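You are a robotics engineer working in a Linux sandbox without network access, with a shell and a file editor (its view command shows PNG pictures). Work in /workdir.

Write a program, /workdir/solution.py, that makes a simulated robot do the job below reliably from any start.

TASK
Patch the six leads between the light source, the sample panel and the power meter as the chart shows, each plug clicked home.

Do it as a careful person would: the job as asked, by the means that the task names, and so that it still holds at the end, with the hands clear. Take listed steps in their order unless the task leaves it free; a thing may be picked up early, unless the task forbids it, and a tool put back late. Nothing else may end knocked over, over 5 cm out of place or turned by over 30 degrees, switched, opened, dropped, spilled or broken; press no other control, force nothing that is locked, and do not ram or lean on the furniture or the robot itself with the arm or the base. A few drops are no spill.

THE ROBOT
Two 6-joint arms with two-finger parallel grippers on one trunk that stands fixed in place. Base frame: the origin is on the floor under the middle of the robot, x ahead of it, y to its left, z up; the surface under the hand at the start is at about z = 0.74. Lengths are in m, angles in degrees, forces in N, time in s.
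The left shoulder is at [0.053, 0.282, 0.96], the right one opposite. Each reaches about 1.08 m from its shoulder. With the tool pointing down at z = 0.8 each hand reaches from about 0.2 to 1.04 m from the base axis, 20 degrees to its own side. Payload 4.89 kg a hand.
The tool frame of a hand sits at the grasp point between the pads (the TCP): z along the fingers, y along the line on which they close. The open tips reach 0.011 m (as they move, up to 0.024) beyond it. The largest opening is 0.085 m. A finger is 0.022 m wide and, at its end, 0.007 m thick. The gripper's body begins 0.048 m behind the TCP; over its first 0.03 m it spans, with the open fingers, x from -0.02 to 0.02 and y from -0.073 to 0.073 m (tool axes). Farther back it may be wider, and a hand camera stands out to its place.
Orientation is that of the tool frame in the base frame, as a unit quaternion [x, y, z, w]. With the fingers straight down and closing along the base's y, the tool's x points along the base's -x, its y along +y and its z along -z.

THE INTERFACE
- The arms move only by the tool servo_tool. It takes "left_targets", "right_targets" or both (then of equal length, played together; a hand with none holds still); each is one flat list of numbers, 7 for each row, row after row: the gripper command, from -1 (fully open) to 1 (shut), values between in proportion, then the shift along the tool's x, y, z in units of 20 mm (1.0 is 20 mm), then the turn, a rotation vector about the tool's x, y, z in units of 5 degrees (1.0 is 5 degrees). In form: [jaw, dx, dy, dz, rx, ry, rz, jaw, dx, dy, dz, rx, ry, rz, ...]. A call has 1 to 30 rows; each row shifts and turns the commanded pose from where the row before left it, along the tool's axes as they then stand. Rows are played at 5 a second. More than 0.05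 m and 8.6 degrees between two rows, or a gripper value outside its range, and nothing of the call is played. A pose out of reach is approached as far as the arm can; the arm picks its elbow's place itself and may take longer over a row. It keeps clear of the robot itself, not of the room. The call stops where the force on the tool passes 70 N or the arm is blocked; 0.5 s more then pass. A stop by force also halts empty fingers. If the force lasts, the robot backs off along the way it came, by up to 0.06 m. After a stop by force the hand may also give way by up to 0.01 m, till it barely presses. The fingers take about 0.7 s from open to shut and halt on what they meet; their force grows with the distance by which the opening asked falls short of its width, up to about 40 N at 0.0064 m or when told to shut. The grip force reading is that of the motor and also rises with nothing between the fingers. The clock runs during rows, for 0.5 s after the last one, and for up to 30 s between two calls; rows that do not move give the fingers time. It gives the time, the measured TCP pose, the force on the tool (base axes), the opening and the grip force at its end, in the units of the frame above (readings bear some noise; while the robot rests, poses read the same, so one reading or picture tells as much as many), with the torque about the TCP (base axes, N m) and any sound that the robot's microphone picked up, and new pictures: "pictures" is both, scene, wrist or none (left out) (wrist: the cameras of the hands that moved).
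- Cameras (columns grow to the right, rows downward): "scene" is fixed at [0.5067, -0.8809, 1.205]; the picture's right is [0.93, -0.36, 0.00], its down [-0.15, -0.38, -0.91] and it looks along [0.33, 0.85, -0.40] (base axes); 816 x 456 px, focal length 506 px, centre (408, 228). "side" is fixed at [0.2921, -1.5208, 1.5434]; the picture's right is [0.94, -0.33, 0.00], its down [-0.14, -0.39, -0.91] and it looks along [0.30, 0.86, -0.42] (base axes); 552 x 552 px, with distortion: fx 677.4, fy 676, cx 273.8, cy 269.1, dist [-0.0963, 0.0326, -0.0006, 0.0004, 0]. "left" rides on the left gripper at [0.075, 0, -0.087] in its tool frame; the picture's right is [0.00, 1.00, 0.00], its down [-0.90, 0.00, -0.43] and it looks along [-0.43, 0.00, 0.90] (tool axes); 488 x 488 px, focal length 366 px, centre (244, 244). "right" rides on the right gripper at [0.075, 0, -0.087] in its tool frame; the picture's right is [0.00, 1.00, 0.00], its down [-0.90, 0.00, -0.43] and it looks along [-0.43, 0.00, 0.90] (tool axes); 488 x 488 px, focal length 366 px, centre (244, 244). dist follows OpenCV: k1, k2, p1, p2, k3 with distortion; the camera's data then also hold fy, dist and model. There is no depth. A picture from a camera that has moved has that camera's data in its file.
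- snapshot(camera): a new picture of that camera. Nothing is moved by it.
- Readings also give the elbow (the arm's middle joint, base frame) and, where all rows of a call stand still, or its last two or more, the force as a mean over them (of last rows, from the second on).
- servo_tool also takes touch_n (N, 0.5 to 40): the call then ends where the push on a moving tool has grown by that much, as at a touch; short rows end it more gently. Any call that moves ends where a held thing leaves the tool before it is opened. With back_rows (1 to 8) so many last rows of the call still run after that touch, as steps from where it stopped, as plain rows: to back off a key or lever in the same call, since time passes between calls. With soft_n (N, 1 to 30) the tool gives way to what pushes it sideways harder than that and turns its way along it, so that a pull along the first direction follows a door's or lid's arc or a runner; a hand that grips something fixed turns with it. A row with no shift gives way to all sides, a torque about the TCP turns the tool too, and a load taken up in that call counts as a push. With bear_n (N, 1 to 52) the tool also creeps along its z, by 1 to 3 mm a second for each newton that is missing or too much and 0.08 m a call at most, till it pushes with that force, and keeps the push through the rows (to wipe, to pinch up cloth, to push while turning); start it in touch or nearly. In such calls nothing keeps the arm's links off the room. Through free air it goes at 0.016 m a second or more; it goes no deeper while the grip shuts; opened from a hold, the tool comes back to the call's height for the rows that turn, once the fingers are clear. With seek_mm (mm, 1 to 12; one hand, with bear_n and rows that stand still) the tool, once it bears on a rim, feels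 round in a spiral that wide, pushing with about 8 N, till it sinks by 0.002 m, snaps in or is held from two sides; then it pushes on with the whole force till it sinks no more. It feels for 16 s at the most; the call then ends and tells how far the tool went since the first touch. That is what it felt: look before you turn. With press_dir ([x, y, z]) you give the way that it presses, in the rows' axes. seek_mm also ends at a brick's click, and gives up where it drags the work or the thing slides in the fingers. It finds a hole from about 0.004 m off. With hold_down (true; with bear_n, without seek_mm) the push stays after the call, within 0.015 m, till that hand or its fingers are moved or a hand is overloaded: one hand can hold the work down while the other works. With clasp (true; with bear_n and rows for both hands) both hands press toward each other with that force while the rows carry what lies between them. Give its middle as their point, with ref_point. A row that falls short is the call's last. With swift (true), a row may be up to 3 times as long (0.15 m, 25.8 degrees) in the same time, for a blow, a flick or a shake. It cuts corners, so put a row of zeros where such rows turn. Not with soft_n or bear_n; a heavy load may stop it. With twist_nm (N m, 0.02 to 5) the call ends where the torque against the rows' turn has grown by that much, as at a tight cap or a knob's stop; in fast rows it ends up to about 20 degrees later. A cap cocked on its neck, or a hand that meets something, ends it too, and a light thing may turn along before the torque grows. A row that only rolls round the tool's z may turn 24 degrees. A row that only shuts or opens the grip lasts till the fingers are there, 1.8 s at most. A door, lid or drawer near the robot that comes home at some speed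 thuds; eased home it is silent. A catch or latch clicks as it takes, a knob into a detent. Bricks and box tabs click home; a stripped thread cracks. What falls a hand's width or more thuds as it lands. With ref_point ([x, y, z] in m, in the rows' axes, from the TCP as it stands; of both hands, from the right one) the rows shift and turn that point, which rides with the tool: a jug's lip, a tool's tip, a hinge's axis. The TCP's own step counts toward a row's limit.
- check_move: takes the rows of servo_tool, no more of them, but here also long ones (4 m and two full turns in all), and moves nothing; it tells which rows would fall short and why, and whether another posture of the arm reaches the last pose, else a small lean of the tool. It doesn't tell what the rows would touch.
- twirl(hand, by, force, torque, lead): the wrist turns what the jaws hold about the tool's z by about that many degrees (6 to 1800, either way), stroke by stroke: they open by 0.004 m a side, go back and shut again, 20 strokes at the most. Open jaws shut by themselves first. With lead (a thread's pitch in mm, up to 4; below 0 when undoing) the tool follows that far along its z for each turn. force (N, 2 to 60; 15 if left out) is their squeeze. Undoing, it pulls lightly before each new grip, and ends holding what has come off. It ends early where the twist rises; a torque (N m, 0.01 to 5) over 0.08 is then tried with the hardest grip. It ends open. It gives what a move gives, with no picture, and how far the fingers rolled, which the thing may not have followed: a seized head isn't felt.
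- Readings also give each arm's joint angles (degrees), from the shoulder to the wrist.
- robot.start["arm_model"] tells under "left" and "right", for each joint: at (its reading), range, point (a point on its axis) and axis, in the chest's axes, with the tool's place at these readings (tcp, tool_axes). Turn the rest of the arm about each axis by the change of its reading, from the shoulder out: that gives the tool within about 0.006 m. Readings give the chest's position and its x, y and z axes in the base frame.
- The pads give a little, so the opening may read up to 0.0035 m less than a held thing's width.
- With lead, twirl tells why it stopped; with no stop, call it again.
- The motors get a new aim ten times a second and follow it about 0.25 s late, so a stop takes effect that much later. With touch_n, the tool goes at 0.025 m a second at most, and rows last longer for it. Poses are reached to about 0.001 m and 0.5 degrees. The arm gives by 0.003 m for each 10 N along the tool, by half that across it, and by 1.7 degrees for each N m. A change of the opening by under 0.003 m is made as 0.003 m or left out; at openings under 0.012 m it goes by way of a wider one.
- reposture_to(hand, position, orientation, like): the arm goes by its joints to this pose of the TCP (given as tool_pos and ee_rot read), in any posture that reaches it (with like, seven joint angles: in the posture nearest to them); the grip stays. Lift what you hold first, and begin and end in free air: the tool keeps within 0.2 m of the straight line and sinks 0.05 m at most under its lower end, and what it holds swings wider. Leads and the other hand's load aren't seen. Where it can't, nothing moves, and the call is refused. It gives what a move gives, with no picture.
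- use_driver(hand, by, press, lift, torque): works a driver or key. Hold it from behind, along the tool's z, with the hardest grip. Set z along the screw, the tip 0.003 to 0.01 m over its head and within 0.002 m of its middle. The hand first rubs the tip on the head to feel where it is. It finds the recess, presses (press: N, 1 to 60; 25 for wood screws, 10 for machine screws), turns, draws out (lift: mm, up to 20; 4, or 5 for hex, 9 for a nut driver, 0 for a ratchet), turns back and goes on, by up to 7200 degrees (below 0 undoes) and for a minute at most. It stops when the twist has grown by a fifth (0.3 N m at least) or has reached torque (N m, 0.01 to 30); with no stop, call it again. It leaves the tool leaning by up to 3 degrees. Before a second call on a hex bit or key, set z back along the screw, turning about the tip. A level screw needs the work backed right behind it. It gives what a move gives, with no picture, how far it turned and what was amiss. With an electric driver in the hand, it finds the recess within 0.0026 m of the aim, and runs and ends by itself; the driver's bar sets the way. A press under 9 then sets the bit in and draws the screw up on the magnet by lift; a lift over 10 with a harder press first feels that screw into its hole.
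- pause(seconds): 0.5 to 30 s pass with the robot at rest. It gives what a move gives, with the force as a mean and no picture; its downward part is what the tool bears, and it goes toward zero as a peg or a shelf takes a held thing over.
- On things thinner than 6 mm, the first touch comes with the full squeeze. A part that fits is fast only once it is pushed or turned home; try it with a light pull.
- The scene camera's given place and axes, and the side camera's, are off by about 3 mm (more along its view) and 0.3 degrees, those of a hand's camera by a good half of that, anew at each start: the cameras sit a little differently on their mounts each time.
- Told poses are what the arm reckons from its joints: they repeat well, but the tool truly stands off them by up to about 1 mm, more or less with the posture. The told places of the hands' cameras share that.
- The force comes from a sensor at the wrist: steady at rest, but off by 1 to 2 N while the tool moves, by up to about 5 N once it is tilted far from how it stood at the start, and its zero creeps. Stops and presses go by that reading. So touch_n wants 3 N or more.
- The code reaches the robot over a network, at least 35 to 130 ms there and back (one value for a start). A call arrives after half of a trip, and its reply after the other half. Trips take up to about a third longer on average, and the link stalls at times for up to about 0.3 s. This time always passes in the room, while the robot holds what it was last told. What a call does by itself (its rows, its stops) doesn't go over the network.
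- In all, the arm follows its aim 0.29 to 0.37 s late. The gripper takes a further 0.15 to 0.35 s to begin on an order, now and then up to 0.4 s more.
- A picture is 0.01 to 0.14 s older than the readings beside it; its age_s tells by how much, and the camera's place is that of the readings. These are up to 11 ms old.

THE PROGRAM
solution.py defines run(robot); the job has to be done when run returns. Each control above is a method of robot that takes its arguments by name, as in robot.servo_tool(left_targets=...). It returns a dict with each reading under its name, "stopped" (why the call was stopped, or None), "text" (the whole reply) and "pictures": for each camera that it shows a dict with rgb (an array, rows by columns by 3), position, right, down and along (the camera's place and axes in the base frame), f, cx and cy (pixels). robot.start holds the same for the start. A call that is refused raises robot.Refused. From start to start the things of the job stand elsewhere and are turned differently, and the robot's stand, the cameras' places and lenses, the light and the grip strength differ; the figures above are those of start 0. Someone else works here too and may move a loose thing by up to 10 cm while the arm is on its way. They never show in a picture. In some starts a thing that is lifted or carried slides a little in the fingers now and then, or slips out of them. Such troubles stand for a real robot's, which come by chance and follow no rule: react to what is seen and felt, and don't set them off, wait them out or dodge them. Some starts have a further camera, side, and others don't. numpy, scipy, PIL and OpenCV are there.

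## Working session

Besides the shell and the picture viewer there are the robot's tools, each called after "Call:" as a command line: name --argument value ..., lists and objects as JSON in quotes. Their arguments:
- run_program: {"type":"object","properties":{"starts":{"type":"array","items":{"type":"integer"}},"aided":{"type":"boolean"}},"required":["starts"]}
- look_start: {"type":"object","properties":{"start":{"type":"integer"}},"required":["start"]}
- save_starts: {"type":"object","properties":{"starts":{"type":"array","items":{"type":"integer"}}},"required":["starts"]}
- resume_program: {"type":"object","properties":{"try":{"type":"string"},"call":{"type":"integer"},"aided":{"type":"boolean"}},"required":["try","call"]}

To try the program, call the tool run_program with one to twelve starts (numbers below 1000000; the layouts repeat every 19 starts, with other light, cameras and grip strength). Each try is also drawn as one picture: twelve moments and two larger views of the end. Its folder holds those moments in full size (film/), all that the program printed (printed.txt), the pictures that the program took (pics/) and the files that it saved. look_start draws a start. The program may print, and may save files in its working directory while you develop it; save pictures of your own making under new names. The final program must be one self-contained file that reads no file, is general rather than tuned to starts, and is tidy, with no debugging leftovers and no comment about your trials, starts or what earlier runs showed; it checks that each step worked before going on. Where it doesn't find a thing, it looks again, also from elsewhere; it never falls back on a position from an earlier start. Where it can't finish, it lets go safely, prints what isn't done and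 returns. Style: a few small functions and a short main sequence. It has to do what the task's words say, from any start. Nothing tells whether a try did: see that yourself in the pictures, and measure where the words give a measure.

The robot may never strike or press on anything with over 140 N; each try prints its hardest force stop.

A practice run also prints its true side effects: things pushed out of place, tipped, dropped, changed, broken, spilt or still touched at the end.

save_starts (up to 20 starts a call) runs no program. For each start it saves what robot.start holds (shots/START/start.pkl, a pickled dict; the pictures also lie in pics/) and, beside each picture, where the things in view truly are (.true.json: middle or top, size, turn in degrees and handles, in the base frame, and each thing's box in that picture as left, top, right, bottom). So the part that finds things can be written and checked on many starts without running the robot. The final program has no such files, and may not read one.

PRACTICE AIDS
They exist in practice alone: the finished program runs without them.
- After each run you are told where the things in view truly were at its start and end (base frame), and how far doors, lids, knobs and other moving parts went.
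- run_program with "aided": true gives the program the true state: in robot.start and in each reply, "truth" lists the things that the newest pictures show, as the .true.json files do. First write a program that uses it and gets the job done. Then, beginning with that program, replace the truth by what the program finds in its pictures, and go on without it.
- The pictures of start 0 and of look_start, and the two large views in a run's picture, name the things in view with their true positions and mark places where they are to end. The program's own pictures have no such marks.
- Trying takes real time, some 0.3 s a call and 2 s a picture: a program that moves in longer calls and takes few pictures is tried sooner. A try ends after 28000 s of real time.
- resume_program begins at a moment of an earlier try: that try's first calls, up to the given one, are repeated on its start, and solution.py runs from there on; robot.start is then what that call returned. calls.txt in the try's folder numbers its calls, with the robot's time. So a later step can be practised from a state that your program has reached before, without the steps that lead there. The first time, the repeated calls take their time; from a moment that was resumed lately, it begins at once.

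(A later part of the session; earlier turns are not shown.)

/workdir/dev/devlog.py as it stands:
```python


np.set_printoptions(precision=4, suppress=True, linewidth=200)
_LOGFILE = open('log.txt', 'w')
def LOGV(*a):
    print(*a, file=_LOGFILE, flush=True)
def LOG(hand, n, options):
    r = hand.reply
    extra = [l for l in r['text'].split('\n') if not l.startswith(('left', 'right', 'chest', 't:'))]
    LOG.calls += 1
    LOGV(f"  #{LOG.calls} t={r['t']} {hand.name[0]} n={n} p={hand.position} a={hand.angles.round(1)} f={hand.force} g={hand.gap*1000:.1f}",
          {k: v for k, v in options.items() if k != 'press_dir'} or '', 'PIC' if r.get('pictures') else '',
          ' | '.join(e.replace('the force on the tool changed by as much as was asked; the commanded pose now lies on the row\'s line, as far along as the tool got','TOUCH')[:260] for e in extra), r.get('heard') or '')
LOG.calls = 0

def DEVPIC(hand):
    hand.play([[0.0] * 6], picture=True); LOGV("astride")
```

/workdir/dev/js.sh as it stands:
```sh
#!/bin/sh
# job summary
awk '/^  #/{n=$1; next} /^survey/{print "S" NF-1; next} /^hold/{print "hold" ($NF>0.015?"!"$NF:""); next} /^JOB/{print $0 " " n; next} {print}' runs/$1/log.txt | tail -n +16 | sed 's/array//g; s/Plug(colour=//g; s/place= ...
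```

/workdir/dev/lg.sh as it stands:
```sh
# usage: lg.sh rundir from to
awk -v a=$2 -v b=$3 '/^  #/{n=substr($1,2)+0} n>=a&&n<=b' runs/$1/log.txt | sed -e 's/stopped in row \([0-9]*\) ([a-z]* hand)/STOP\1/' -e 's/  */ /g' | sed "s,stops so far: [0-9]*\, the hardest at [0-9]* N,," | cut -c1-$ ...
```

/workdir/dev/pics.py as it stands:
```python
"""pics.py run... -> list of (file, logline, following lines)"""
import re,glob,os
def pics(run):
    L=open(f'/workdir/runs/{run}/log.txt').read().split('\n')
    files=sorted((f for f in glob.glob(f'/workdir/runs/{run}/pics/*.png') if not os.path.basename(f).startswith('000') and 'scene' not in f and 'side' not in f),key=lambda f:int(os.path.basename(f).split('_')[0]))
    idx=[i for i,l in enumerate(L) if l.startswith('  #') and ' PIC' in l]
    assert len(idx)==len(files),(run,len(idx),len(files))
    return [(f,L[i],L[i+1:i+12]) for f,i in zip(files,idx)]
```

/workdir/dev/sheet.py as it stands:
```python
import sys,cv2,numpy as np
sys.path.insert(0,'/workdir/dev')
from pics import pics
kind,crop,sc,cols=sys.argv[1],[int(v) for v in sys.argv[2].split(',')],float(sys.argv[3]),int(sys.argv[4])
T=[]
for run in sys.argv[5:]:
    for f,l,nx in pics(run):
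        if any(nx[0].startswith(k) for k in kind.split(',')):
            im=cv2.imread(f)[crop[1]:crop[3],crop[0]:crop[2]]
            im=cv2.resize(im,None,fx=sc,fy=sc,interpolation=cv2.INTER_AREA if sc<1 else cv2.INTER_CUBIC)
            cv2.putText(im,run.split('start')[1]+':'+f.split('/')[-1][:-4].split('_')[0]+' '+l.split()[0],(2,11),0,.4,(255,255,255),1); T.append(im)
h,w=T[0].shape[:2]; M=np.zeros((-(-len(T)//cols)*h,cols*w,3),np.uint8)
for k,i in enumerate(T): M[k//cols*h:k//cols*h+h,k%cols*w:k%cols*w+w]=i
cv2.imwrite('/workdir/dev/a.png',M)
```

Call:
run_program --starts '[17,12,6,3]'

```text
start 17: the program crashed; ended at 143 s after 66 calls; force stops 1, the hardest at 70 N; side effects: none; picture: runs/012_start17/film.png
truly, at the start (base frame, m): yellow test lead middle [0.679, 0.129, 0.742]; yellow test plug middle [0.679, -0.072, 0.745], turned -176.0 degrees; yellow test plug middle [0.707, -0.005, 0.745], turned -176.0 degrees; orange test lead middle [0.847, -0.418, 0.742]; orange test plug middle [0.839, -0.229, 0.745], turned 12.0 degrees; orange test plug middle [0.884, -0.286, 0.745], turned 12.0 degrees; purple test lead middle [0.762, 0.036, 0.745]; purple test plug middle [0.845, -0.137, 0.745], turned -150.0 degrees; purple test plug middle [0.84, -0.064, 0.745], turned -150.0 degrees; green test lead middle [0.717, -0.524, 0.742]; green test plug middle [0.775, -0.333, 0.745], turned -21.0 degrees; green test plug middle [0.781, -0.405, 0.745], turned -21.0 degrees; red test lead middle [0.802, 0.088, 0.742]; red test plug middle [0.736, -0.1, 0.745], turned 165.0 degrees; red test plug middle [0.784, -0.046, 0.745], turned 165.0 degrees; blue test lead middle [0.684, -0.459, 0.743]
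truly, at the end (base frame, m): yellow test lead middle [0.679, 0.129, 0.742]; yellow test plug middle [0.679, -0.072, 0.745], turned -176.0 degrees; yellow test plug middle [0.707, -0.005, 0.745], turned -176.0 degrees; orange test lead middle [0.754, -0.097, 0.75]; orange test plug middle [0.882, 0.112, 0.787], turned -90.0 degrees; orange test plug middle [0.874, -0.277, 0.745], turned -77.0 degrees; purple test lead middle [0.762, 0.036, 0.744]; purple test plug middle [0.845, -0.137, 0.745], turned -150.0 degrees; purple test plug middle [0.84, -0.064, 0.745], turned -150.0 degrees; green test lead middle [0.717, -0.523, 0.742]; green test plug middle [0.775, -0.333, 0.745], turned -17.0 degrees; green test plug middle [0.78, -0.403, 0.745], turned -26.0 degrees; red test lead middle [0.802, 0.088, 0.742]; red test plug middle [0.736, -0.1, 0.745], turned 165.0 degrees; red test plug middle [0.784, -0.046, 0.745], turned 165.0 degrees; blue test lead middle [0.684, -0.459, 0.743]
Stopped: 50 is not a number from 0.5 to 40
Traceback (most recent call last):
  File "solution.py", line 901, in run
    hand.park()
    ~~~~~~~~~^^
  File "solution.py", line 139, in park
    self.move((np.r_[self.position[:2], max(self.position[2], 0.90)], self.angles), (spot, (0.0, 0.0)))
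    ~~~~~~~~~^^^^^^^^^^^^^^^^^^^^^^^^^^^^^^^^^^^^^^^^^^^^^^^^^^^^^^^^^^^^^^^^^^^^^^^^^^^^^^^^^^^^^^^^^^
  File "solution.py", line 110, in move
    self.play(self.rows(path, step), **options)
    ~~~~~~~~~^^^^^^^^^^^^^^^^^^^^^^^^^^^^^^^^^^
  File "solution.py", line 93, in play
    raise Interrupted(self.reply["stopped"])
<run_path>.Interrupted: stopped in row 3 (left hand): the force on the tool passed its limit at 70 N (the readings are from after the stop); the commanded pose is now the measured one

start 12: the program crashed; ended at 72 s after 32 calls; force stops 0; side effects: none; picture: runs/012_start12/film.png
truly, at the start (base frame, m): yellow test lead middle [0.625, 0.041, 0.692]; yellow test plug middle [0.688, -0.123, 0.745], turned -162.0 degrees; yellow test plug middle [0.694, -0.051, 0.745], turned -147.0 degrees; orange test lead middle [0.864, -0.423, 0.742]; orange test plug middle [0.846, -0.226, 0.745], turned 1.0 degrees; orange test plug middle [0.879, -0.29, 0.745], turned 1.0 degrees; purple test lead middle [0.833, 0.047, 0.742]; purple test plug middle [0.75, -0.132, 0.745], turned 159.0 degrees; purple test plug middle [0.803, -0.082, 0.745], turned 159.0 degrees; green test lead middle [0.7, -0.434, 0.742]; green test plug middle [0.757, -0.244, 0.745], turned -22.0 degrees; green test plug middle [0.764, -0.315, 0.745], turned -22.0 degrees; red test lead middle [0.697, 0.194, 0.742]; red test plug middle [0.777, 0.012, 0.745], turned -153.0 degrees; red test plug middle [0.775, 0.084, 0.745], turned -152.0 degrees; blue test lead middle [0.644, -0.45, 0.738]
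truly, at the end (base frame, m): yellow test lead middle [0.625, 0.041, 0.692]; yellow test plug middle [0.688, -0.123, 0.745], turned -162.0 degrees; yellow test plug middle [0.694, -0.051, 0.745], turned -147.0 degrees; orange test lead middle [0.832, -0.218, 0.748]; orange test plug middle [0.822, -0.223, 0.745], turned -34.0 degrees; orange test plug middle [0.88, -0.04, 0.787], turned -90.0 degrees; purple test lead middle [0.833, 0.047, 0.742]; purple test plug middle [0.75, -0.132, 0.745], turned 159.0 degrees; purple test plug middle [0.803, -0.082, 0.745], turned 159.0 degrees; green test lead middle [0.7, -0.434, 0.742]; green test plug middle [0.757, -0.244, 0.745], turned -22.0 degrees; green test plug middle [0.764, -0.315, 0.745], turned -22.0 degrees; red test lead middle [0.697, 0.194, 0.742]; red test plug middle [0.777, 0.012, 0.745], turned -153.0 degrees; red test plug middle [0.775, 0.084, 0.745], turned -152.0 degrees; blue test lead middle [0.644, -0.45, 0.738]
Stopped: 50 is not a number from 0.5 to 40
Traceback (most recent call last):
  File "solution.py", line 901, in run
    hand.park()
    ~~~~~~~~~^^
  File "solution.py", line 139, in park
    self.move((np.r_[self.position[:2], max(self.position[2], 0.90)], self.angles), (spot, (0.0, 0.0)))
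    ~~~~~~~~~^^^^^^^^^^^^^^^^^^^^^^^^^^^^^^^^^^^^^^^^^^^^^^^^^^^^^^^^^^^^^^^^^^^^^^^^^^^^^^^^^^^^^^^^^^
  File "solution.py", line 110, in move
    self.play(self.rows(path, step), **options)
    ~~~~~~~~~^^^^^^^^^^^^^^^^^^^^^^^^^^^^^^^^^^
  File "solution.py", line 93, in play
    raise Interrupted(self.reply["stopped"])
<run_path>.Interrupted: stopped in row 3 (right hand): the held thing left the tool; the commanded pose is now the measured one

start 6: the program crashed; ended at 74 s after 32 calls; force stops 0; side effects: none; picture: runs/012_start6/film.png
truly, at the start (base frame, m): yellow test lead middle [0.687, 0.117, 0.742]; yellow test plug middle [0.664, -0.083, 0.745], turned 178.0 degrees; yellow test plug middle [0.699, -0.019, 0.745], turned 178.0 degrees; orange test lead middle [0.801, -0.39, 0.742]; orange test plug middle [0.782, -0.193, 0.745], turned 1.0 degrees; orange test plug middle [0.816, -0.258, 0.745], turned 1.0 degrees; purple test lead middle [0.827, 0.127, 0.742]; purple test plug middle [0.817, -0.07, 0.745], turned -179.0 degrees; purple test plug middle [0.848, -0.004, 0.745], turned -179.0 degrees; green test lead middle [0.737, -0.417, 0.742]; green test plug middle [0.7, -0.221, 0.745], turned -5.0 degrees; green test plug middle [0.726, -0.289, 0.745], turned -5.0 degrees; red test lead middle [0.799, 0.016, 0.744]; red test plug middle [0.826, -0.167, 0.745], turned 173.0 degrees; red test plug middle [0.866, -0.106, 0.745], turned 173.0 degrees; blue test lead middle [0.683, -0.544, 0.742]
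truly, at the end (base frame, m): yellow test lead middle [0.687, 0.117, 0.742]; yellow test plug middle [0.664, -0.083, 0.745], turned 178.0 degrees; yellow test plug middle [0.699, -0.019, 0.745], turned 178.0 degrees; orange test lead middle [0.802, -0.39, 0.742]; orange test plug middle [0.763, -0.199, 0.745], turned 23.0 degrees; orange test plug middle [0.816, -0.258, 0.745], turned 1.0 degrees; purple test lead middle [0.806, 0.115, 0.742]; purple test plug middle [0.751, -0.087, 0.745], turned 168.0 degrees; purple test plug middle [0.848, -0.004, 0.745], turned -179.0 degrees; green test lead middle [0.737, -0.417, 0.742]; green test plug middle [0.7, -0.221, 0.745], turned -5.0 degrees; green test plug middle [0.726, -0.289, 0.745], turned -5.0 degrees; red test lead middle [0.785, -0.278, 0.754]; red test plug middle [0.767, -0.171, 0.745], turned -147.0 degrees; red test plug middle [0.88, -0.506, 0.786], turned -91.0 degrees; blue test lead middle [0.683, -0.544, 0.742]
Stopped: 50 is not a number from 0.5 to 40
Traceback (most recent call last):
  File "solution.py", line 901, in run
    hand.park()
    ~~~~~~~~~^^
  File "solution.py", line 139, in park
    self.move((np.r_[self.position[:2], max(self.position[2], 0.90)], self.angles), (spot, (0.0, 0.0)))
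    ~~~~~~~~~^^^^^^^^^^^^^^^^^^^^^^^^^^^^^^^^^^^^^^^^^^^^^^^^^^^^^^^^^^^^^^^^^^^^^^^^^^^^^^^^^^^^^^^^^^
  File "solution.py", line 110, in move
    self.play(self.rows(path, step), **options)
    ~~~~~~~~~^^^^^^^^^^^^^^^^^^^^^^^^^^^^^^^^^^
  File "solution.py", line 93, in play
    raise Interrupted(self.reply["stopped"])
<run_path>.Interrupted: stopped in row 3 (right hand): the held thing left the tool; the commanded pose is now the measured one

start 3: the program crashed; ended at 46 s after 21 calls; force stops 0; side effects: none; picture: runs/012_start3/film.png
truly, at the start (base frame, m): yellow test lead middle [0.565, 0.093, 0.662]; yellow test plug middle [0.627, -0.044, 0.745], turned -159.0 degrees; yellow test plug middle [0.627, 0.031, 0.746], turned -137.0 degrees; orange test lead middle [0.763, -0.52, 0.742]; orange test plug middle [0.794, -0.325, 0.745], turned -13.0 degrees; orange test plug middle [0.81, -0.396, 0.745], turned -13.0 degrees; purple test lead middle [0.769, 0.085, 0.742]; purple test plug middle [0.772, -0.112, 0.745], turned -165.0 degrees; purple test plug middle [0.786, -0.041, 0.745], turned -165.0 degrees; green test lead middle [0.699, -0.424, 0.742]; green test plug middle [0.712, -0.225, 0.745], turned -19.0 degrees; green test plug middle [0.721, -0.297, 0.745], turned -19.0 degrees; red test lead middle [0.724, 0.116, 0.742]; red test plug middle [0.703, -0.082, 0.745], turned 178.0 degrees; red test plug middle [0.737, -0.019, 0.745], turned 178.0 degrees; blue test lead middle [0.607, -0.465, 0.741]
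truly, at the end (base frame, m): yellow test lead middle [0.622, 0.143, 0.726]; yellow test plug middle [0.622, -0.047, 0.745], turned -138.0 degrees; yellow test plug middle [0.828, 0.157, 0.785], turned -92.0 degrees; orange test lead middle [0.763, -0.52, 0.742]; orange test plug middle [0.794, -0.325, 0.745], turned -13.0 degrees; orange test plug middle [0.81, -0.396, 0.745], turned -13.0 degrees; purple test lead middle [0.769, 0.085, 0.742]; purple test plug middle [0.772, -0.112, 0.745], turned -165.0 degrees; purple test plug middle [0.786, -0.041, 0.745], turned -165.0 degrees; green test lead middle [0.699, -0.424, 0.742]; green test plug middle [0.712, -0.225, 0.745], turned -19.0 degrees; green test plug middle [0.721, -0.297, 0.745], turned -19.0 degrees; red test lead middle [0.724, 0.116, 0.742]; red test plug middle [0.703, -0.082, 0.745], turned 178.0 degrees; red test plug middle [0.737, -0.019, 0.745], turned 178.0 degrees; blue test lead middle [0.607, -0.465, 0.741]
Stopped: 50 is not a number from 0.5 to 40
Traceback (most recent call last):
  File "solution.py", line 901, in run
    hand.park()
    ~~~~~~~~~^^
  File "solution.py", line 139, in park
    self.move((np.r_[self.position[:2], max(self.position[2], 0.90)], self.angles), (spot, (0.0, 0.0)))
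    ~~~~~~~~~^^^^^^^^^^^^^^^^^^^^^^^^^^^^^^^^^^^^^^^^^^^^^^^^^^^^^^^^^^^^^^^^^^^^^^^^^^^^^^^^^^^^^^^^^^
  File "solution.py", line 110, in move
    self.play(self.rows(path, step), **options)
    ~~~~~~~~~^^^^^^^^^^^^^^^^^^^^^^^^^^^^^^^^^^
  File "solution.py", line 93, in play
    raise Interrupted(self.reply["stopped"])
<run_path>.Interrupted: stopped in row 3 (left hand): the held thing left the tool; the commanded pose is now the measured one
```

```bash
cd /workdir && sed -i 's/^awk .*/awk '"'"'\/^  #\/{n=$1; next} \/^survey\/{print "S" NF-1; next} \/^astride\/{next} \/^hold\/{print "hold" ($NF>0.05?"!"$NF:""); next} \/^JOB\/{print $0 " " n; next} {print}'"'"' runs\/$1\/log.txt | tail -n +16 | cut -c1-${2:-150} | paste -sd" " | sed "s,JOB,\\nJOB,g; s,False,,g; s,grasp 0.0 -*0.0 ,,g; s, 0.0 -*0.0 #, #,g"/' dev/js.sh; for s in 17 12 6; do echo == $s; sh dev/js.sh 012_start$s; done; sh dev/lg.sh 012_start17 11 34 170; python3 dev/sheet.py close,astride 94,120,394,400 0.8 6 012_start17 012_start12 012_start6
```

```text
== 17
S12 
JOB orange B right -0.024 33.0 #10 close (0.8793,-0.2852,106.1,1.48,) grasp -0.024 33.0 slide (0.819,-0.285,95) touch -0.6 gap 0.0 S12 
JOB orange B right -0.024 33.0 #21 close (0.8762,-0.2841,110.4,1.46,) grasp -0.024 33.0 slide (0.816,-0.284,95) touch -0.7 gap 0.0 S12 
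JOB orange B right -0.024 33.0 #32 close (0.8766,-0.2831,110.2,1.48,) grasp -0.024 33.0 slide (0.817,-0.283,95) touch -0.6 gap 0.0 S12 
JOB orange B right 0.0 -9.0 #43 close (0.8375,-0.2279,102.3,1.63,) grasp 0.0 -9.0 touch 0.2 gap 14.9 relay S12 
JOB orange B left #54 close (0.7651,-0.1728,15.3,1.60,) touch 0.4 gap 14.3 hold fed 1.1 sought 7.2
== 12
S12 
JOB orange 1 IN right -0.024 24.0 #10 close (0.8802,-0.2882,92.7,1.57,) grasp -0.024 27.0 slide (0.820,-0.288,93) touch -0.6 gap 7.9 S12 
JOB orange 1 IN right #21 close (0.8206,-0.2909,90.5,1.40,) (0.8136,-0.2709,75.4,0.94,) touch 0.4 gap 14.4 hold fed -0.9 sought 6.1
== 6
S12 
JOB red Z right -0.024 -21.0 #10 close (0.8650,-0.1109,-98.3,1.62,) grasp -0.024 -21.0 slide (0.755,-0.111,-98) touch -0.8 gap 8.4 S12 
JOB red Z right #21 close (0.7741,-0.1097,-115.5,1.55,) touch -0.4 gap 14.4 hold fed 0.7 sought 7.8
 #11 t=27.8 r n=17 p=[ 0.8239 -0.3 0.8378] a=[-75.4 0. 33.1] f=[ 0.4 -1.7 -0.5] g=19.5 PIC 
close (0.8793,-0.2852,106.1,1.48,False)
grasp -0.024 33.0
slide (0.819,-0.285,95)
 #12 t=28.9 r n=1 p=[ 0.8107 -0.3296 0.868 ] a=[-74. 0.1 33.1] f=[ 0.3 -1.6 0.1] g=19.5 
 #13 t=30.2 r n=3 p=[ 0.8591 -0.3162 0.7876] a=[-73.7 -0. 33. ] f=[ 0.1 -1.8 1. ] g=14.3 
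 #14 t=32.2 r n=1 p=[ 0.8731 -0.3113 0.7669] a=[-73.7 -0. 33. ] f=[ 0.4 -1.4 1. ] g=14.3 {'touch_n': 4} STOP1: TOUCH 
touch -0.6
 #15 t=33.1 r n=1 p=[ 0.8726 -0.3122 0.7669] a=[-74.1 0.1 33.1] f=[-0.4 -0.9 3.8] g=14.3 
 #16 t=34.0 r n=1 p=[ 0.8726 -0.3122 0.7669] a=[-74.1 0.1 33.1] f=[-0.5 -0.9 3.9] g=14.3 PIC 
astride
 #17 t=35.3 r n=1 p=[ 0.873 -0.3134 0.7671] a=[-74.1 0.3 33.2] f=[-0.5 -2.7 3.6] g=0.0 
gap 0.0
 #18 t=36.3 r n=12 p=[ 0.8636 -0.3119 0.7675] a=[-75.2 -0. 32.8] f=[ 0. -2.6 -0.2] g=0.0 {'touch_n': 12} STOP3: the held thing left the tool; the commanded pose is now th
 #19 t=37.6 r n=1 p=[ 0.8636 -0.3118 0.7674] a=[-75.3 -0.1 32.8] f=[ 0.4 -2.3 0.2] g=16.1 
 #20 t=38.7 r n=2 p=[ 0.8265 -0.3218 0.8261] a=[-75.3 0. 32.9] f=[ 0.3 -1.5 -0.3] g=16.1 
 #21 t=42.3 r n=15 p=[ 0.7144 -0.1506 1.1102] a=[ 0.2 -0.1 0. ] f=[ 0.5 0. -0.1] g=84.9 PIC 
survey r(0.735,-0.102,-105,1.6) r(0.783,-0.046,-105,1.4) o(0.836,-0.228,104,1.5) o(0.878,-0.283,109,1.4) y(0.678,-0.074,-86,1.6) y(0.705,-0.008,-87,1.6) g(0.773,-0.332,70
JOB orange B right -0.024 33.0
 #22 t=47.5 r n=17 p=[ 0.8209 -0.3021 0.8377] a=[-71.5 0. 33.2] f=[-1.1 -1.8 0.3] g=18.9 PIC 
close (0.8762,-0.2841,110.4,1.46,False)
grasp -0.024 33.0
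slide (0.816,-0.284,95)
 #23 t=48.6 r n=1 p=[ 0.8102 -0.3344 0.8678] a=[-69.7 -0.1 33.1] f=[ 0.5 -1.9 0.1] g=18.9 
 #24 t=49.9 r n=3 p=[ 0.8592 -0.316 0.7871] a=[-69.6 -0.1 32.9] f=[-0.5 -1.9 0.6] g=13.6 
 #25 t=52.0 r n=1 p=[ 0.8721 -0.3117 0.7668] a=[-69.4 0.4 32.7] f=[-0.6 -1.2 0.4] g=13.6 {'touch_n': 4} STOP1: TOUCH 
touch -0.7
 #26 t=52.9 r n=1 p=[ 0.8714 -0.3116 0.7669] a=[-69.7 0.1 33. ] f=[-0.7 -3.6 3.2] g=13.6 
 #27 t=53.8 r n=1 p=[ 0.8715 -0.3115 0.7669] a=[-69.7 0.1 33. ] f=[-0.2 -3.6 2.8] g=13.6 PIC 
astride
 #28 t=55.0 r n=1 p=[ 0.8715 -0.3118 0.767 ] a=[-69.7 0. 33.1] f=[ 0.6 -2.5 3.5] g=0.0 
gap 0.0
 #29 t=58.6 r n=13 p=[ 0.8035 -0.3092 0.7674] a=[-84.7 0.1 33.1] f=[ 0.1 -1.9 0.7] g=0.0 {'touch_n': 12} 
 #30 t=59.9 r n=1 p=[ 0.8034 -0.3089 0.7676] a=[-84.7 0.1 33.1] f=[ 0.3 -1.5 0.8] g=16.1 
 #31 t=60.9 r n=2 p=[ 0.7654 -0.313 0.8259] a=[-84.7 0.1 33.1] f=[ 1.1 -1.9 -0.1] g=16.1 
 #32 t=65.0 r n=17 p=[ 0.7142 -0.151 1.111 ] a=[-0.1 -0.2 0.2] f=[ 0.5 -0.2 0. ] g=85.3 PIC 
survey r(0.735,-0.102,-106,1.6) r(0.784,-0.046,-105,1.4) o(0.836,-0.228,104,1.5) o(0.879,-0.282,108,1.4) y(0.678,-0.074,-86,1.6) y(0.706,-0.008,-87,1.6) g(0.773,-0.332,74
JOB orange B right -0.024 33.0
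 #33 t=70.2 r n=17 p=[ 0.8226 -0.3005 0.8374] a=[-71.8 -0. 33. ] f=[-0.4 -1.7 0.1] g=18.9 PIC 
close (0.8766,-0.2831,110.2,1.48,False)
grasp -0.024 33.0
slide (0.817,-0.283,95)
 #34 t=72.1 r n=1 p=[ 0.8102 -0.3328 0.8675] a=[-69.7 -0. 33. ] f=[ 0.4 -1.3 1.1] g=18.9 
```

View /workdir/dev/a.png

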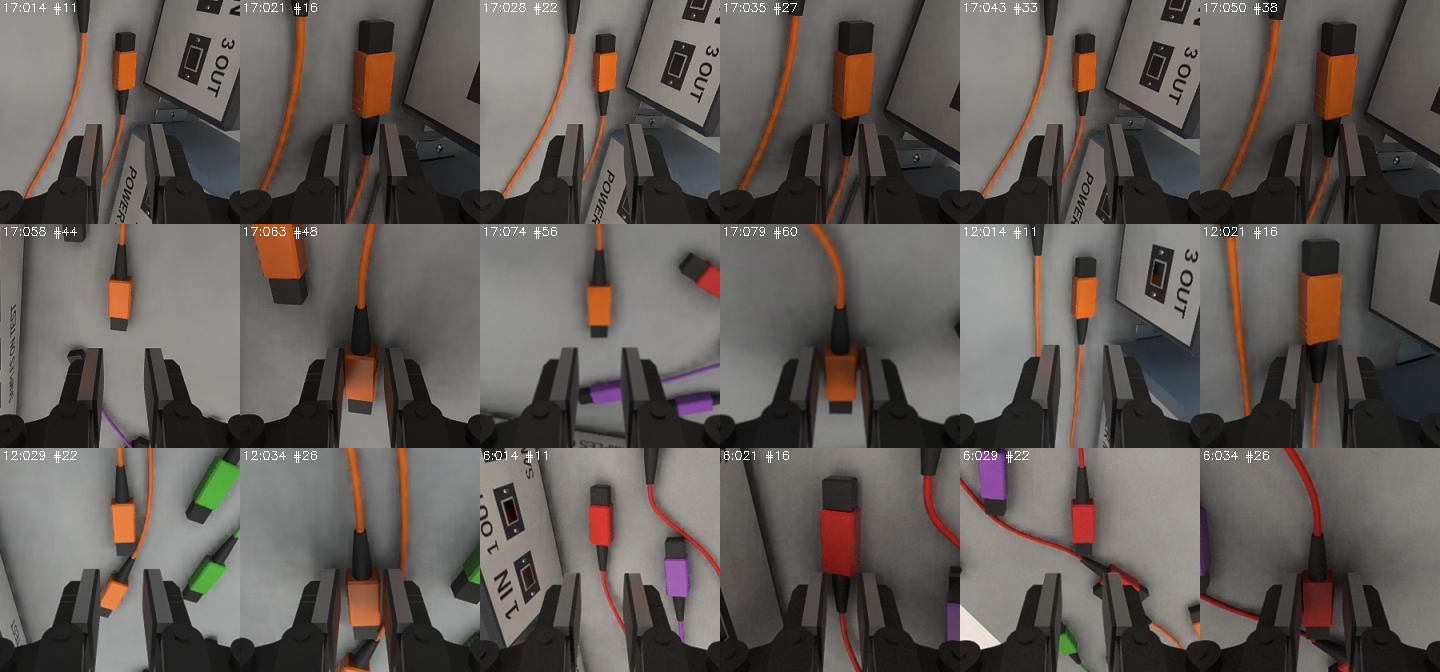

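```bash
cd /workdir; wc dev/p1_core.py dev/p2_plugs.py dev/p3_job.py dev/devlog.py; cat dev/p1_core.py
```

```text
  261  1532 12791 dev/p1_core.py
  199  1310 10435 dev/p2_plugs.py
  443  2551 22288 dev/p3_job.py
   17   109   876 dev/devlog.py
  920  5502 46390 total
"""Patch six fibre leads between the light source, the sample panel and the power meter as the chart shows."""
from dataclasses import dataclass, replace

import cv2
import numpy as np
from scipy.ndimage import map_coordinates
from scipy.optimize import least_squares, minimize
from scipy.spatial.transform import Rotation

PORT_NAMES = ["A", "B", "C", "1 IN", "1 OUT", "2 IN", "2 OUT", "3 IN", "3 OUT", "X", "Y", "Z"]
HUES = {"red": (2, 10), "orange": (23, 11), "yellow": (53, 15),
        "green": (108, 30), "blue": (221, 20), "purple": (279, 25)}  # middle and half width, degrees
UP = np.array([0.0, 0.0, 1.0])

# Sizes of the equipment (m). Places along a plug count from its middle toward its tip.
BENCH, BENCH_DEPTH, BOX_HEIGHT = 0.74, 0.27, 0.112
PORT_HEIGHT, PORT_PITCH, PLATE = 0.045, 0.044, (0.030, 0.018)
PLUG_TIP, PLUG_WIDTH, PLUG_HEIGHT = 0.031, 0.014, 0.011

# The gripper (m, degrees).
FINGERTIP, FINGER_HALF, FINGER_THICK = 0.0237, 0.011, 0.007
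FINGER_MARK = np.array([0.0064, 0.0, 0.0169])  # the middle of the open fingers' outline, in tool axes
WIDE, STRADDLE = 0.085, 0.019
LEAN, HOVER, CARRY_STEP = 10.0, 0.07, 0.035
MOST_TRIES = 16  # for each lead
# Its outline astride a plug: height over the fingertips, half depth and half width; then its wrist and camera.
OUTLINE = np.array([(0.0, 0.011, 0.017), (0.042, 0.013, 0.036), (0.055, 0.02, 0.047), (0.095, 0.02, 0.069), (0.107, 0.02, 0.069)])
GRIPPER = np.array([(x, y, FINGERTIP - height) for height in np.arange(0.0, 0.107, 0.005)
                    for deep, wide in [[np.interp(height, OUTLINE[:, 0], size) for size in OUTLINE.T[1:]]]
                    for x in np.linspace(-deep, deep, 3) for y in np.linspace(-wide, wide, 9)]
                   + [(x, y, FINGERTIP - height) for x, height in ((-0.037, 0.093), (0.037, 0.093), (-0.056, 0.108), (0.1, 0.108))
                      for y in (-0.025, 0.025)])


class Stuck(Exception):
    """The job cannot be carried on."""


class Interrupted(Exception):
    """A move through free air was stopped."""


def heading(yaw):
    return np.array([np.cos(np.radians(yaw)), np.sin(np.radians(yaw)), 0.0])


def wrap(angle):
    return (angle + 180.0) % 360.0 - 180.0


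def frame(yaw, lean, roll=0.0):
    """Tool axes with the fingers down, leaning toward the heading yaw and rolled about that heading."""
    return Rotation.from_euler("ZXY", [yaw, roll, -lean], degrees=True).as_matrix() * [-1, 1, -1]


# ---------------------------------------------------------------- moving

class Hand:
    def __init__(self, robot, name):
        self.robot, self.name = robot, name
        self.side = 1 if name == "left" else -1
        self.jaw, self.heard = -1.0, ""
        self.camera_shift = np.zeros(3)
        self.read(robot.start)

    def read(self, reply):
        self.reply = reply
        self.position = np.array(reply[self.name + "_tool_pos"], float)
        self.axes = Rotation.from_quat(reply[self.name + "_ee_rot"]).as_matrix()
        self.force = np.array(reply[self.name + "_ft_force"], float)
        self.gap = reply[self.name + "_finger_gap"]

    @property
    def angles(self):
        yaw, roll, back = Rotation.from_matrix(self.axes * [-1, 1, -1]).as_euler("ZXY", degrees=True)
        return np.array([yaw, -back, roll])

    def set_gap(self, gap):
        """The opening that the next rows ask for."""
        self.jaw = 1.0 - 2.0 * gap / WIDE

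    def play(self, rows, picture=False, **options):
        """Play rows of (shift, turn). Only a call that feels its way may stop early."""
        for first in range(0, len(rows), 30):
            flat = [float(v) for row in rows[first:first + 30] for v in (self.jaw, *row)]
            shown = "wrist" if picture and first + 30 >= len(rows) else "none"
            self.read(self.robot.servo_tool(**{self.name + "_targets": flat}, pictures=shown, **options))
            LOG(self, len(rows), options)  #DEV
            self.heard += str(self.reply.get("heard", ""))
            if self.reply["stopped"] and options:
                return
            if self.reply["stopped"]:
                raise Interrupted(self.reply["stopped"])

    def rows(self, path, step):
        """Rows along straight lines through poses given as (position, (yaw, lean[, roll]))."""
        rows, here = [], np.r_[self.position, self.angles]
        for position, angles in path:
            there = np.r_[position, angles, 0.0][:6]
            change = there - here
            count = int(max(np.linalg.norm(change[:3]) / step, np.abs(change[3:]).sum() / 8.4)) + 1
            for k in range(count):
                before, after = (frame(*(here + change * i / count)[3:]) for i in (k, k + 1))
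                turn = Rotation.from_matrix(before.T @ after).as_rotvec(degrees=True)
                rows.append([*(change[:3] / count @ before / 0.02), *(turn / 5.0)])
            here = there
        return rows

    def move(self, *path, step=0.048, **options):
        self.play(self.rows(path, step), **options)

    def shift(self, by, **options):
        self.move((self.position + by, self.angles), **options)

    def grip(self, gap):
        self.set_gap(gap)
        self.play([[0.0] * 6])

    def look(self, *path, step=0.048):
        """Move, come to rest and take a picture with the hand's camera."""
        self.play(self.rows(path, step) + [[0.0] * 6] * 2, picture=True)
        pictures = self.reply.get("pictures") or self.robot.snapshot(camera=self.name)["pictures"]
        return View(pictures[self.name], self.camera_shift)

    def reaches(self, position, angles, spare=0.0):
        """Whether the arm gets there with its elbow still bent and its wrist within range."""
        along = frame(*angles)[:, 2]
        wrist = position - 0.242 * along - [0.06, 0.42 * self.side, 0.96]
        radius = np.sqrt(max(wrist[0] ** 2 + wrist[1] ** 2 - 0.134 ** 2, 1e-4))
        bearing = np.degrees(np.arctan2(wrist[1], wrist[0]) + self.side * np.arctan2(0.134, radius))
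        link = np.cross(along, heading(bearing + 90.0))
        link *= 0.1 / np.linalg.norm(link)
        stretch = np.hypot(radius - link @ heading(bearing), wrist[2] - link[2])
        return stretch < 0.80 - spare and abs(angles[0] - bearing) < 160.0 and abs(angles[0]) < 150.0

    def park(self):
        spot = np.array([0.58, 0.50 * self.side - 0.08, 1.03])
        if np.linalg.norm(self.position - spot) > 0.02:
            self.move((np.r_[self.position[:2], max(self.position[2], 0.90)], self.angles), (spot, (0.0, 0.0)))


# ---------------------------------------------------------------- seeing

class View:
    """A hand camera's picture, balanced so that grey things are grey, and its geometry."""

    def __init__(self, picture, shift):
        self.axes = np.array([picture[key] for key in ("right", "down", "along")], float)
        self.eye = np.array(picture["position"], float) + shift @ self.axes
        self.focal, self.middle = picture["f"], np.array([picture["cx"], picture["cy"]]) - 0.5
        rgb = cv2.GaussianBlur(np.asarray(picture["rgb"], np.float32), (0, 0), 0.6)
        grey = (rgb.min(2) > 0.75 * rgb.max(2)) & (rgb.min(2) > 0.8 * np.median(rgb))
        self.rgb = rgb / np.median(rgb[grey] if grey.any() else rgb, axis=0)

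    def pixels(self, points):
        seen = (points - self.eye) @ self.axes.T
        return seen[..., :2] / np.maximum(seen[..., 2:], 1e-3) * self.focal + self.middle

    def rays(self, pixels):
        return (pixels - self.middle) / self.focal @ self.axes[:2] + self.axes[2]

    def meet(self, pixels, point, normal):
        """Where the rays of these pixels meet a plane."""
        rays = self.rays(pixels)
        return self.eye + rays * ((point - self.eye) @ normal / (rays @ normal))[..., None]


def colour_maps(rgb):
    """How much (0 to 1) each pixel shows each lead's colour."""
    hue, saturation, value = cv2.split(cv2.cvtColor(rgb, cv2.COLOR_RGB2HSV))
    vivid = np.clip((saturation - 0.17) / 0.15, 0, 1) * np.clip((saturation * value - 0.08) / 0.08, 0, 1)
    return {name: vivid * (np.abs(wrap(hue - middle)) < width) for name, (middle, width) in HUES.items()}


def falling_edge(profile):
    """Where a run of brightness values drops most steeply."""
    drop = np.maximum(-np.diff(profile), 1e-6)
    peak = int(np.argmax(np.convolve(drop, np.ones(3), "same")))
    near = np.arange(max(peak - 2, 0), min(peak + 3, len(drop)))
    return near @ drop[near] / drop[near].sum() + 0.5


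def calibrate(hand, views):
    """Correct the told place of the hand's camera by where its last views show the wide open fingers."""
    grey, view = np.max([view.rgb.mean(2) for view in views], axis=0).clip(0, 0.85), views[-1]
    tips, insides = [], []
    for image in (grey, grey[:, ::-1]):
        column = int(140 - falling_edge(image[330:352, 140:95:-1].mean(0)))
        tips.append(280 + falling_edge(image[280:318, column - 18:column - 10].mean(1)))
        insides.append(140 - falling_edge(image[int(tips[-1]) + 38:int(tips[-1]) + 47, 140:95:-1].mean(0)))
    left, right = insides[0], grey.shape[1] - 1 - insides[1]
    depth = WIDE * view.focal / (right - left)
    slopes = (np.array([(left + right) / 2, np.mean(tips)]) - view.middle) / view.focal
    seen = np.r_[slopes * [depth, depth - 0.009], depth]
    shift = view.axes @ (hand.position + hand.axes @ FINGER_MARK - view.eye) - seen
    LOGV("fingers", np.round(tips, 1), round(left, 1), round(right, 1), shift * 1000)  #DEV
    if abs(tips[0] - tips[1]) < 2.5 and np.abs(shift).max() < 0.010:
        hand.camera_shift = hand.camera_shift + shift
        for view in views:
            view.eye = view.eye + shift @ view.axes


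def find_plates(view):
    """Pixels and rough places of the dark plates that surround the sockets."""
    grey = view.rgb.mean(2)
    dark = grey < 0.6 * cv2.morphologyEx(grey, cv2.MORPH_CLOSE, np.ones((45, 45)))
    dark = cv2.morphologyEx(dark.astype(np.uint8), cv2.MORPH_CLOSE, np.ones((2, 2)))
    found = []
    for outline in cv2.findContours(dark, cv2.RETR_LIST, cv2.CHAIN_APPROX_NONE)[0]:
        area, moments = -cv2.contourArea(outline, True), cv2.moments(outline)
        if area < 150 or area < 0.85 * cv2.contourArea(cv2.convexHull(outline)):
            continue
        pixel = np.array([moments["m10"], moments["m01"]]) / moments["m00"] - 1.0
        if view.rays(pixel)[2] > -0.15 or outline.min() < 2 or outline.max() > grey.shape[0] - 3:
            continue
        place = view.meet(pixel, UP * (BENCH + PORT_HEIGHT), UP)
        size = np.ptp(view.meet(outline[:, 0].astype(float), place, heading(0.0)), axis=0)[1:]
        if np.all(np.abs(size / PLATE - 1) < (0.2, 0.25)):
            found.append((pixel, place))
    return found


def find_sockets(view):
    """Places of the sockets that a view shows in runs of three; their spacing gives the distance."""
    def places(pose):
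        return pose[:3] + np.outer([1, 0, -1], PORT_PITCH * heading(pose[3] + 90.0))

    plates, found = sorted(find_plates(view), key=lambda plate: -plate[1][1]), []
    for run in zip(plates, plates[1:], plates[2:]):
        pixels, rough = (np.array(values) for values in zip(*run))
        fit = least_squares(lambda pose: (view.pixels(places(pose)) - pixels).ravel(), np.r_[rough[1], 0.0],
                            x_scale=[0.001, 0.001, 0.001, 1.0])
        if np.abs(fit.fun).max() < 1.0 and np.linalg.norm(fit.x[:3] - rough[1]) < 0.02:
            found += list(places(fit.x))
    return found


def read_chart(view):
    """The colours of the lines that end at the chart's twelve port marks, from A to Z, or None."""
    value = view.rgb.max(2)
    mark = value < 0.5 * cv2.morphologyEx(value, cv2.MORPH_CLOSE, np.ones((15, 15)))
    beyond = np.any([np.roll(mark, -rows, axis=0) for rows in (2, 3, 4)], axis=0)  # the picture is upside down
    ends, names = [], []
    for name, colour in colour_maps(view.rgb).items():
        line = cv2.morphologyEx((colour > 0.7).astype(np.uint8), cv2.MORPH_OPEN, np.ones((7, 1)))
        tips = cv2.dilate(line & beyond, np.ones((5, 5)))
        middles = cv2.connectedComponentsWithStats(tips)[3][1:]
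        ends += list(middles)
        names += [name] * len(middles)
    ends = np.reshape(ends, (-1, 2))
    for first in ends:
        for last in ends[ends[:, 0] < first[0] - 120]:
            slope = (last[1] - first[1]) / (last[0] - first[0])
            off = np.abs(ends[:, 1] - first[1] - slope * (ends[:, 0] - first[0]))
            row = np.flatnonzero((off < 3.5) & (ends[:, 0] <= first[0]) & (ends[:, 0] >= last[0]))
            row = row[np.argsort(-ends[row, 0])]
            colours = [names[i] for i in row]
            if sorted(colours) == sorted(2 * list(HUES)) and set(np.argsort(np.diff(ends[row, 0]))[:2]) == {2, 8}:
                return colours
    return None
```

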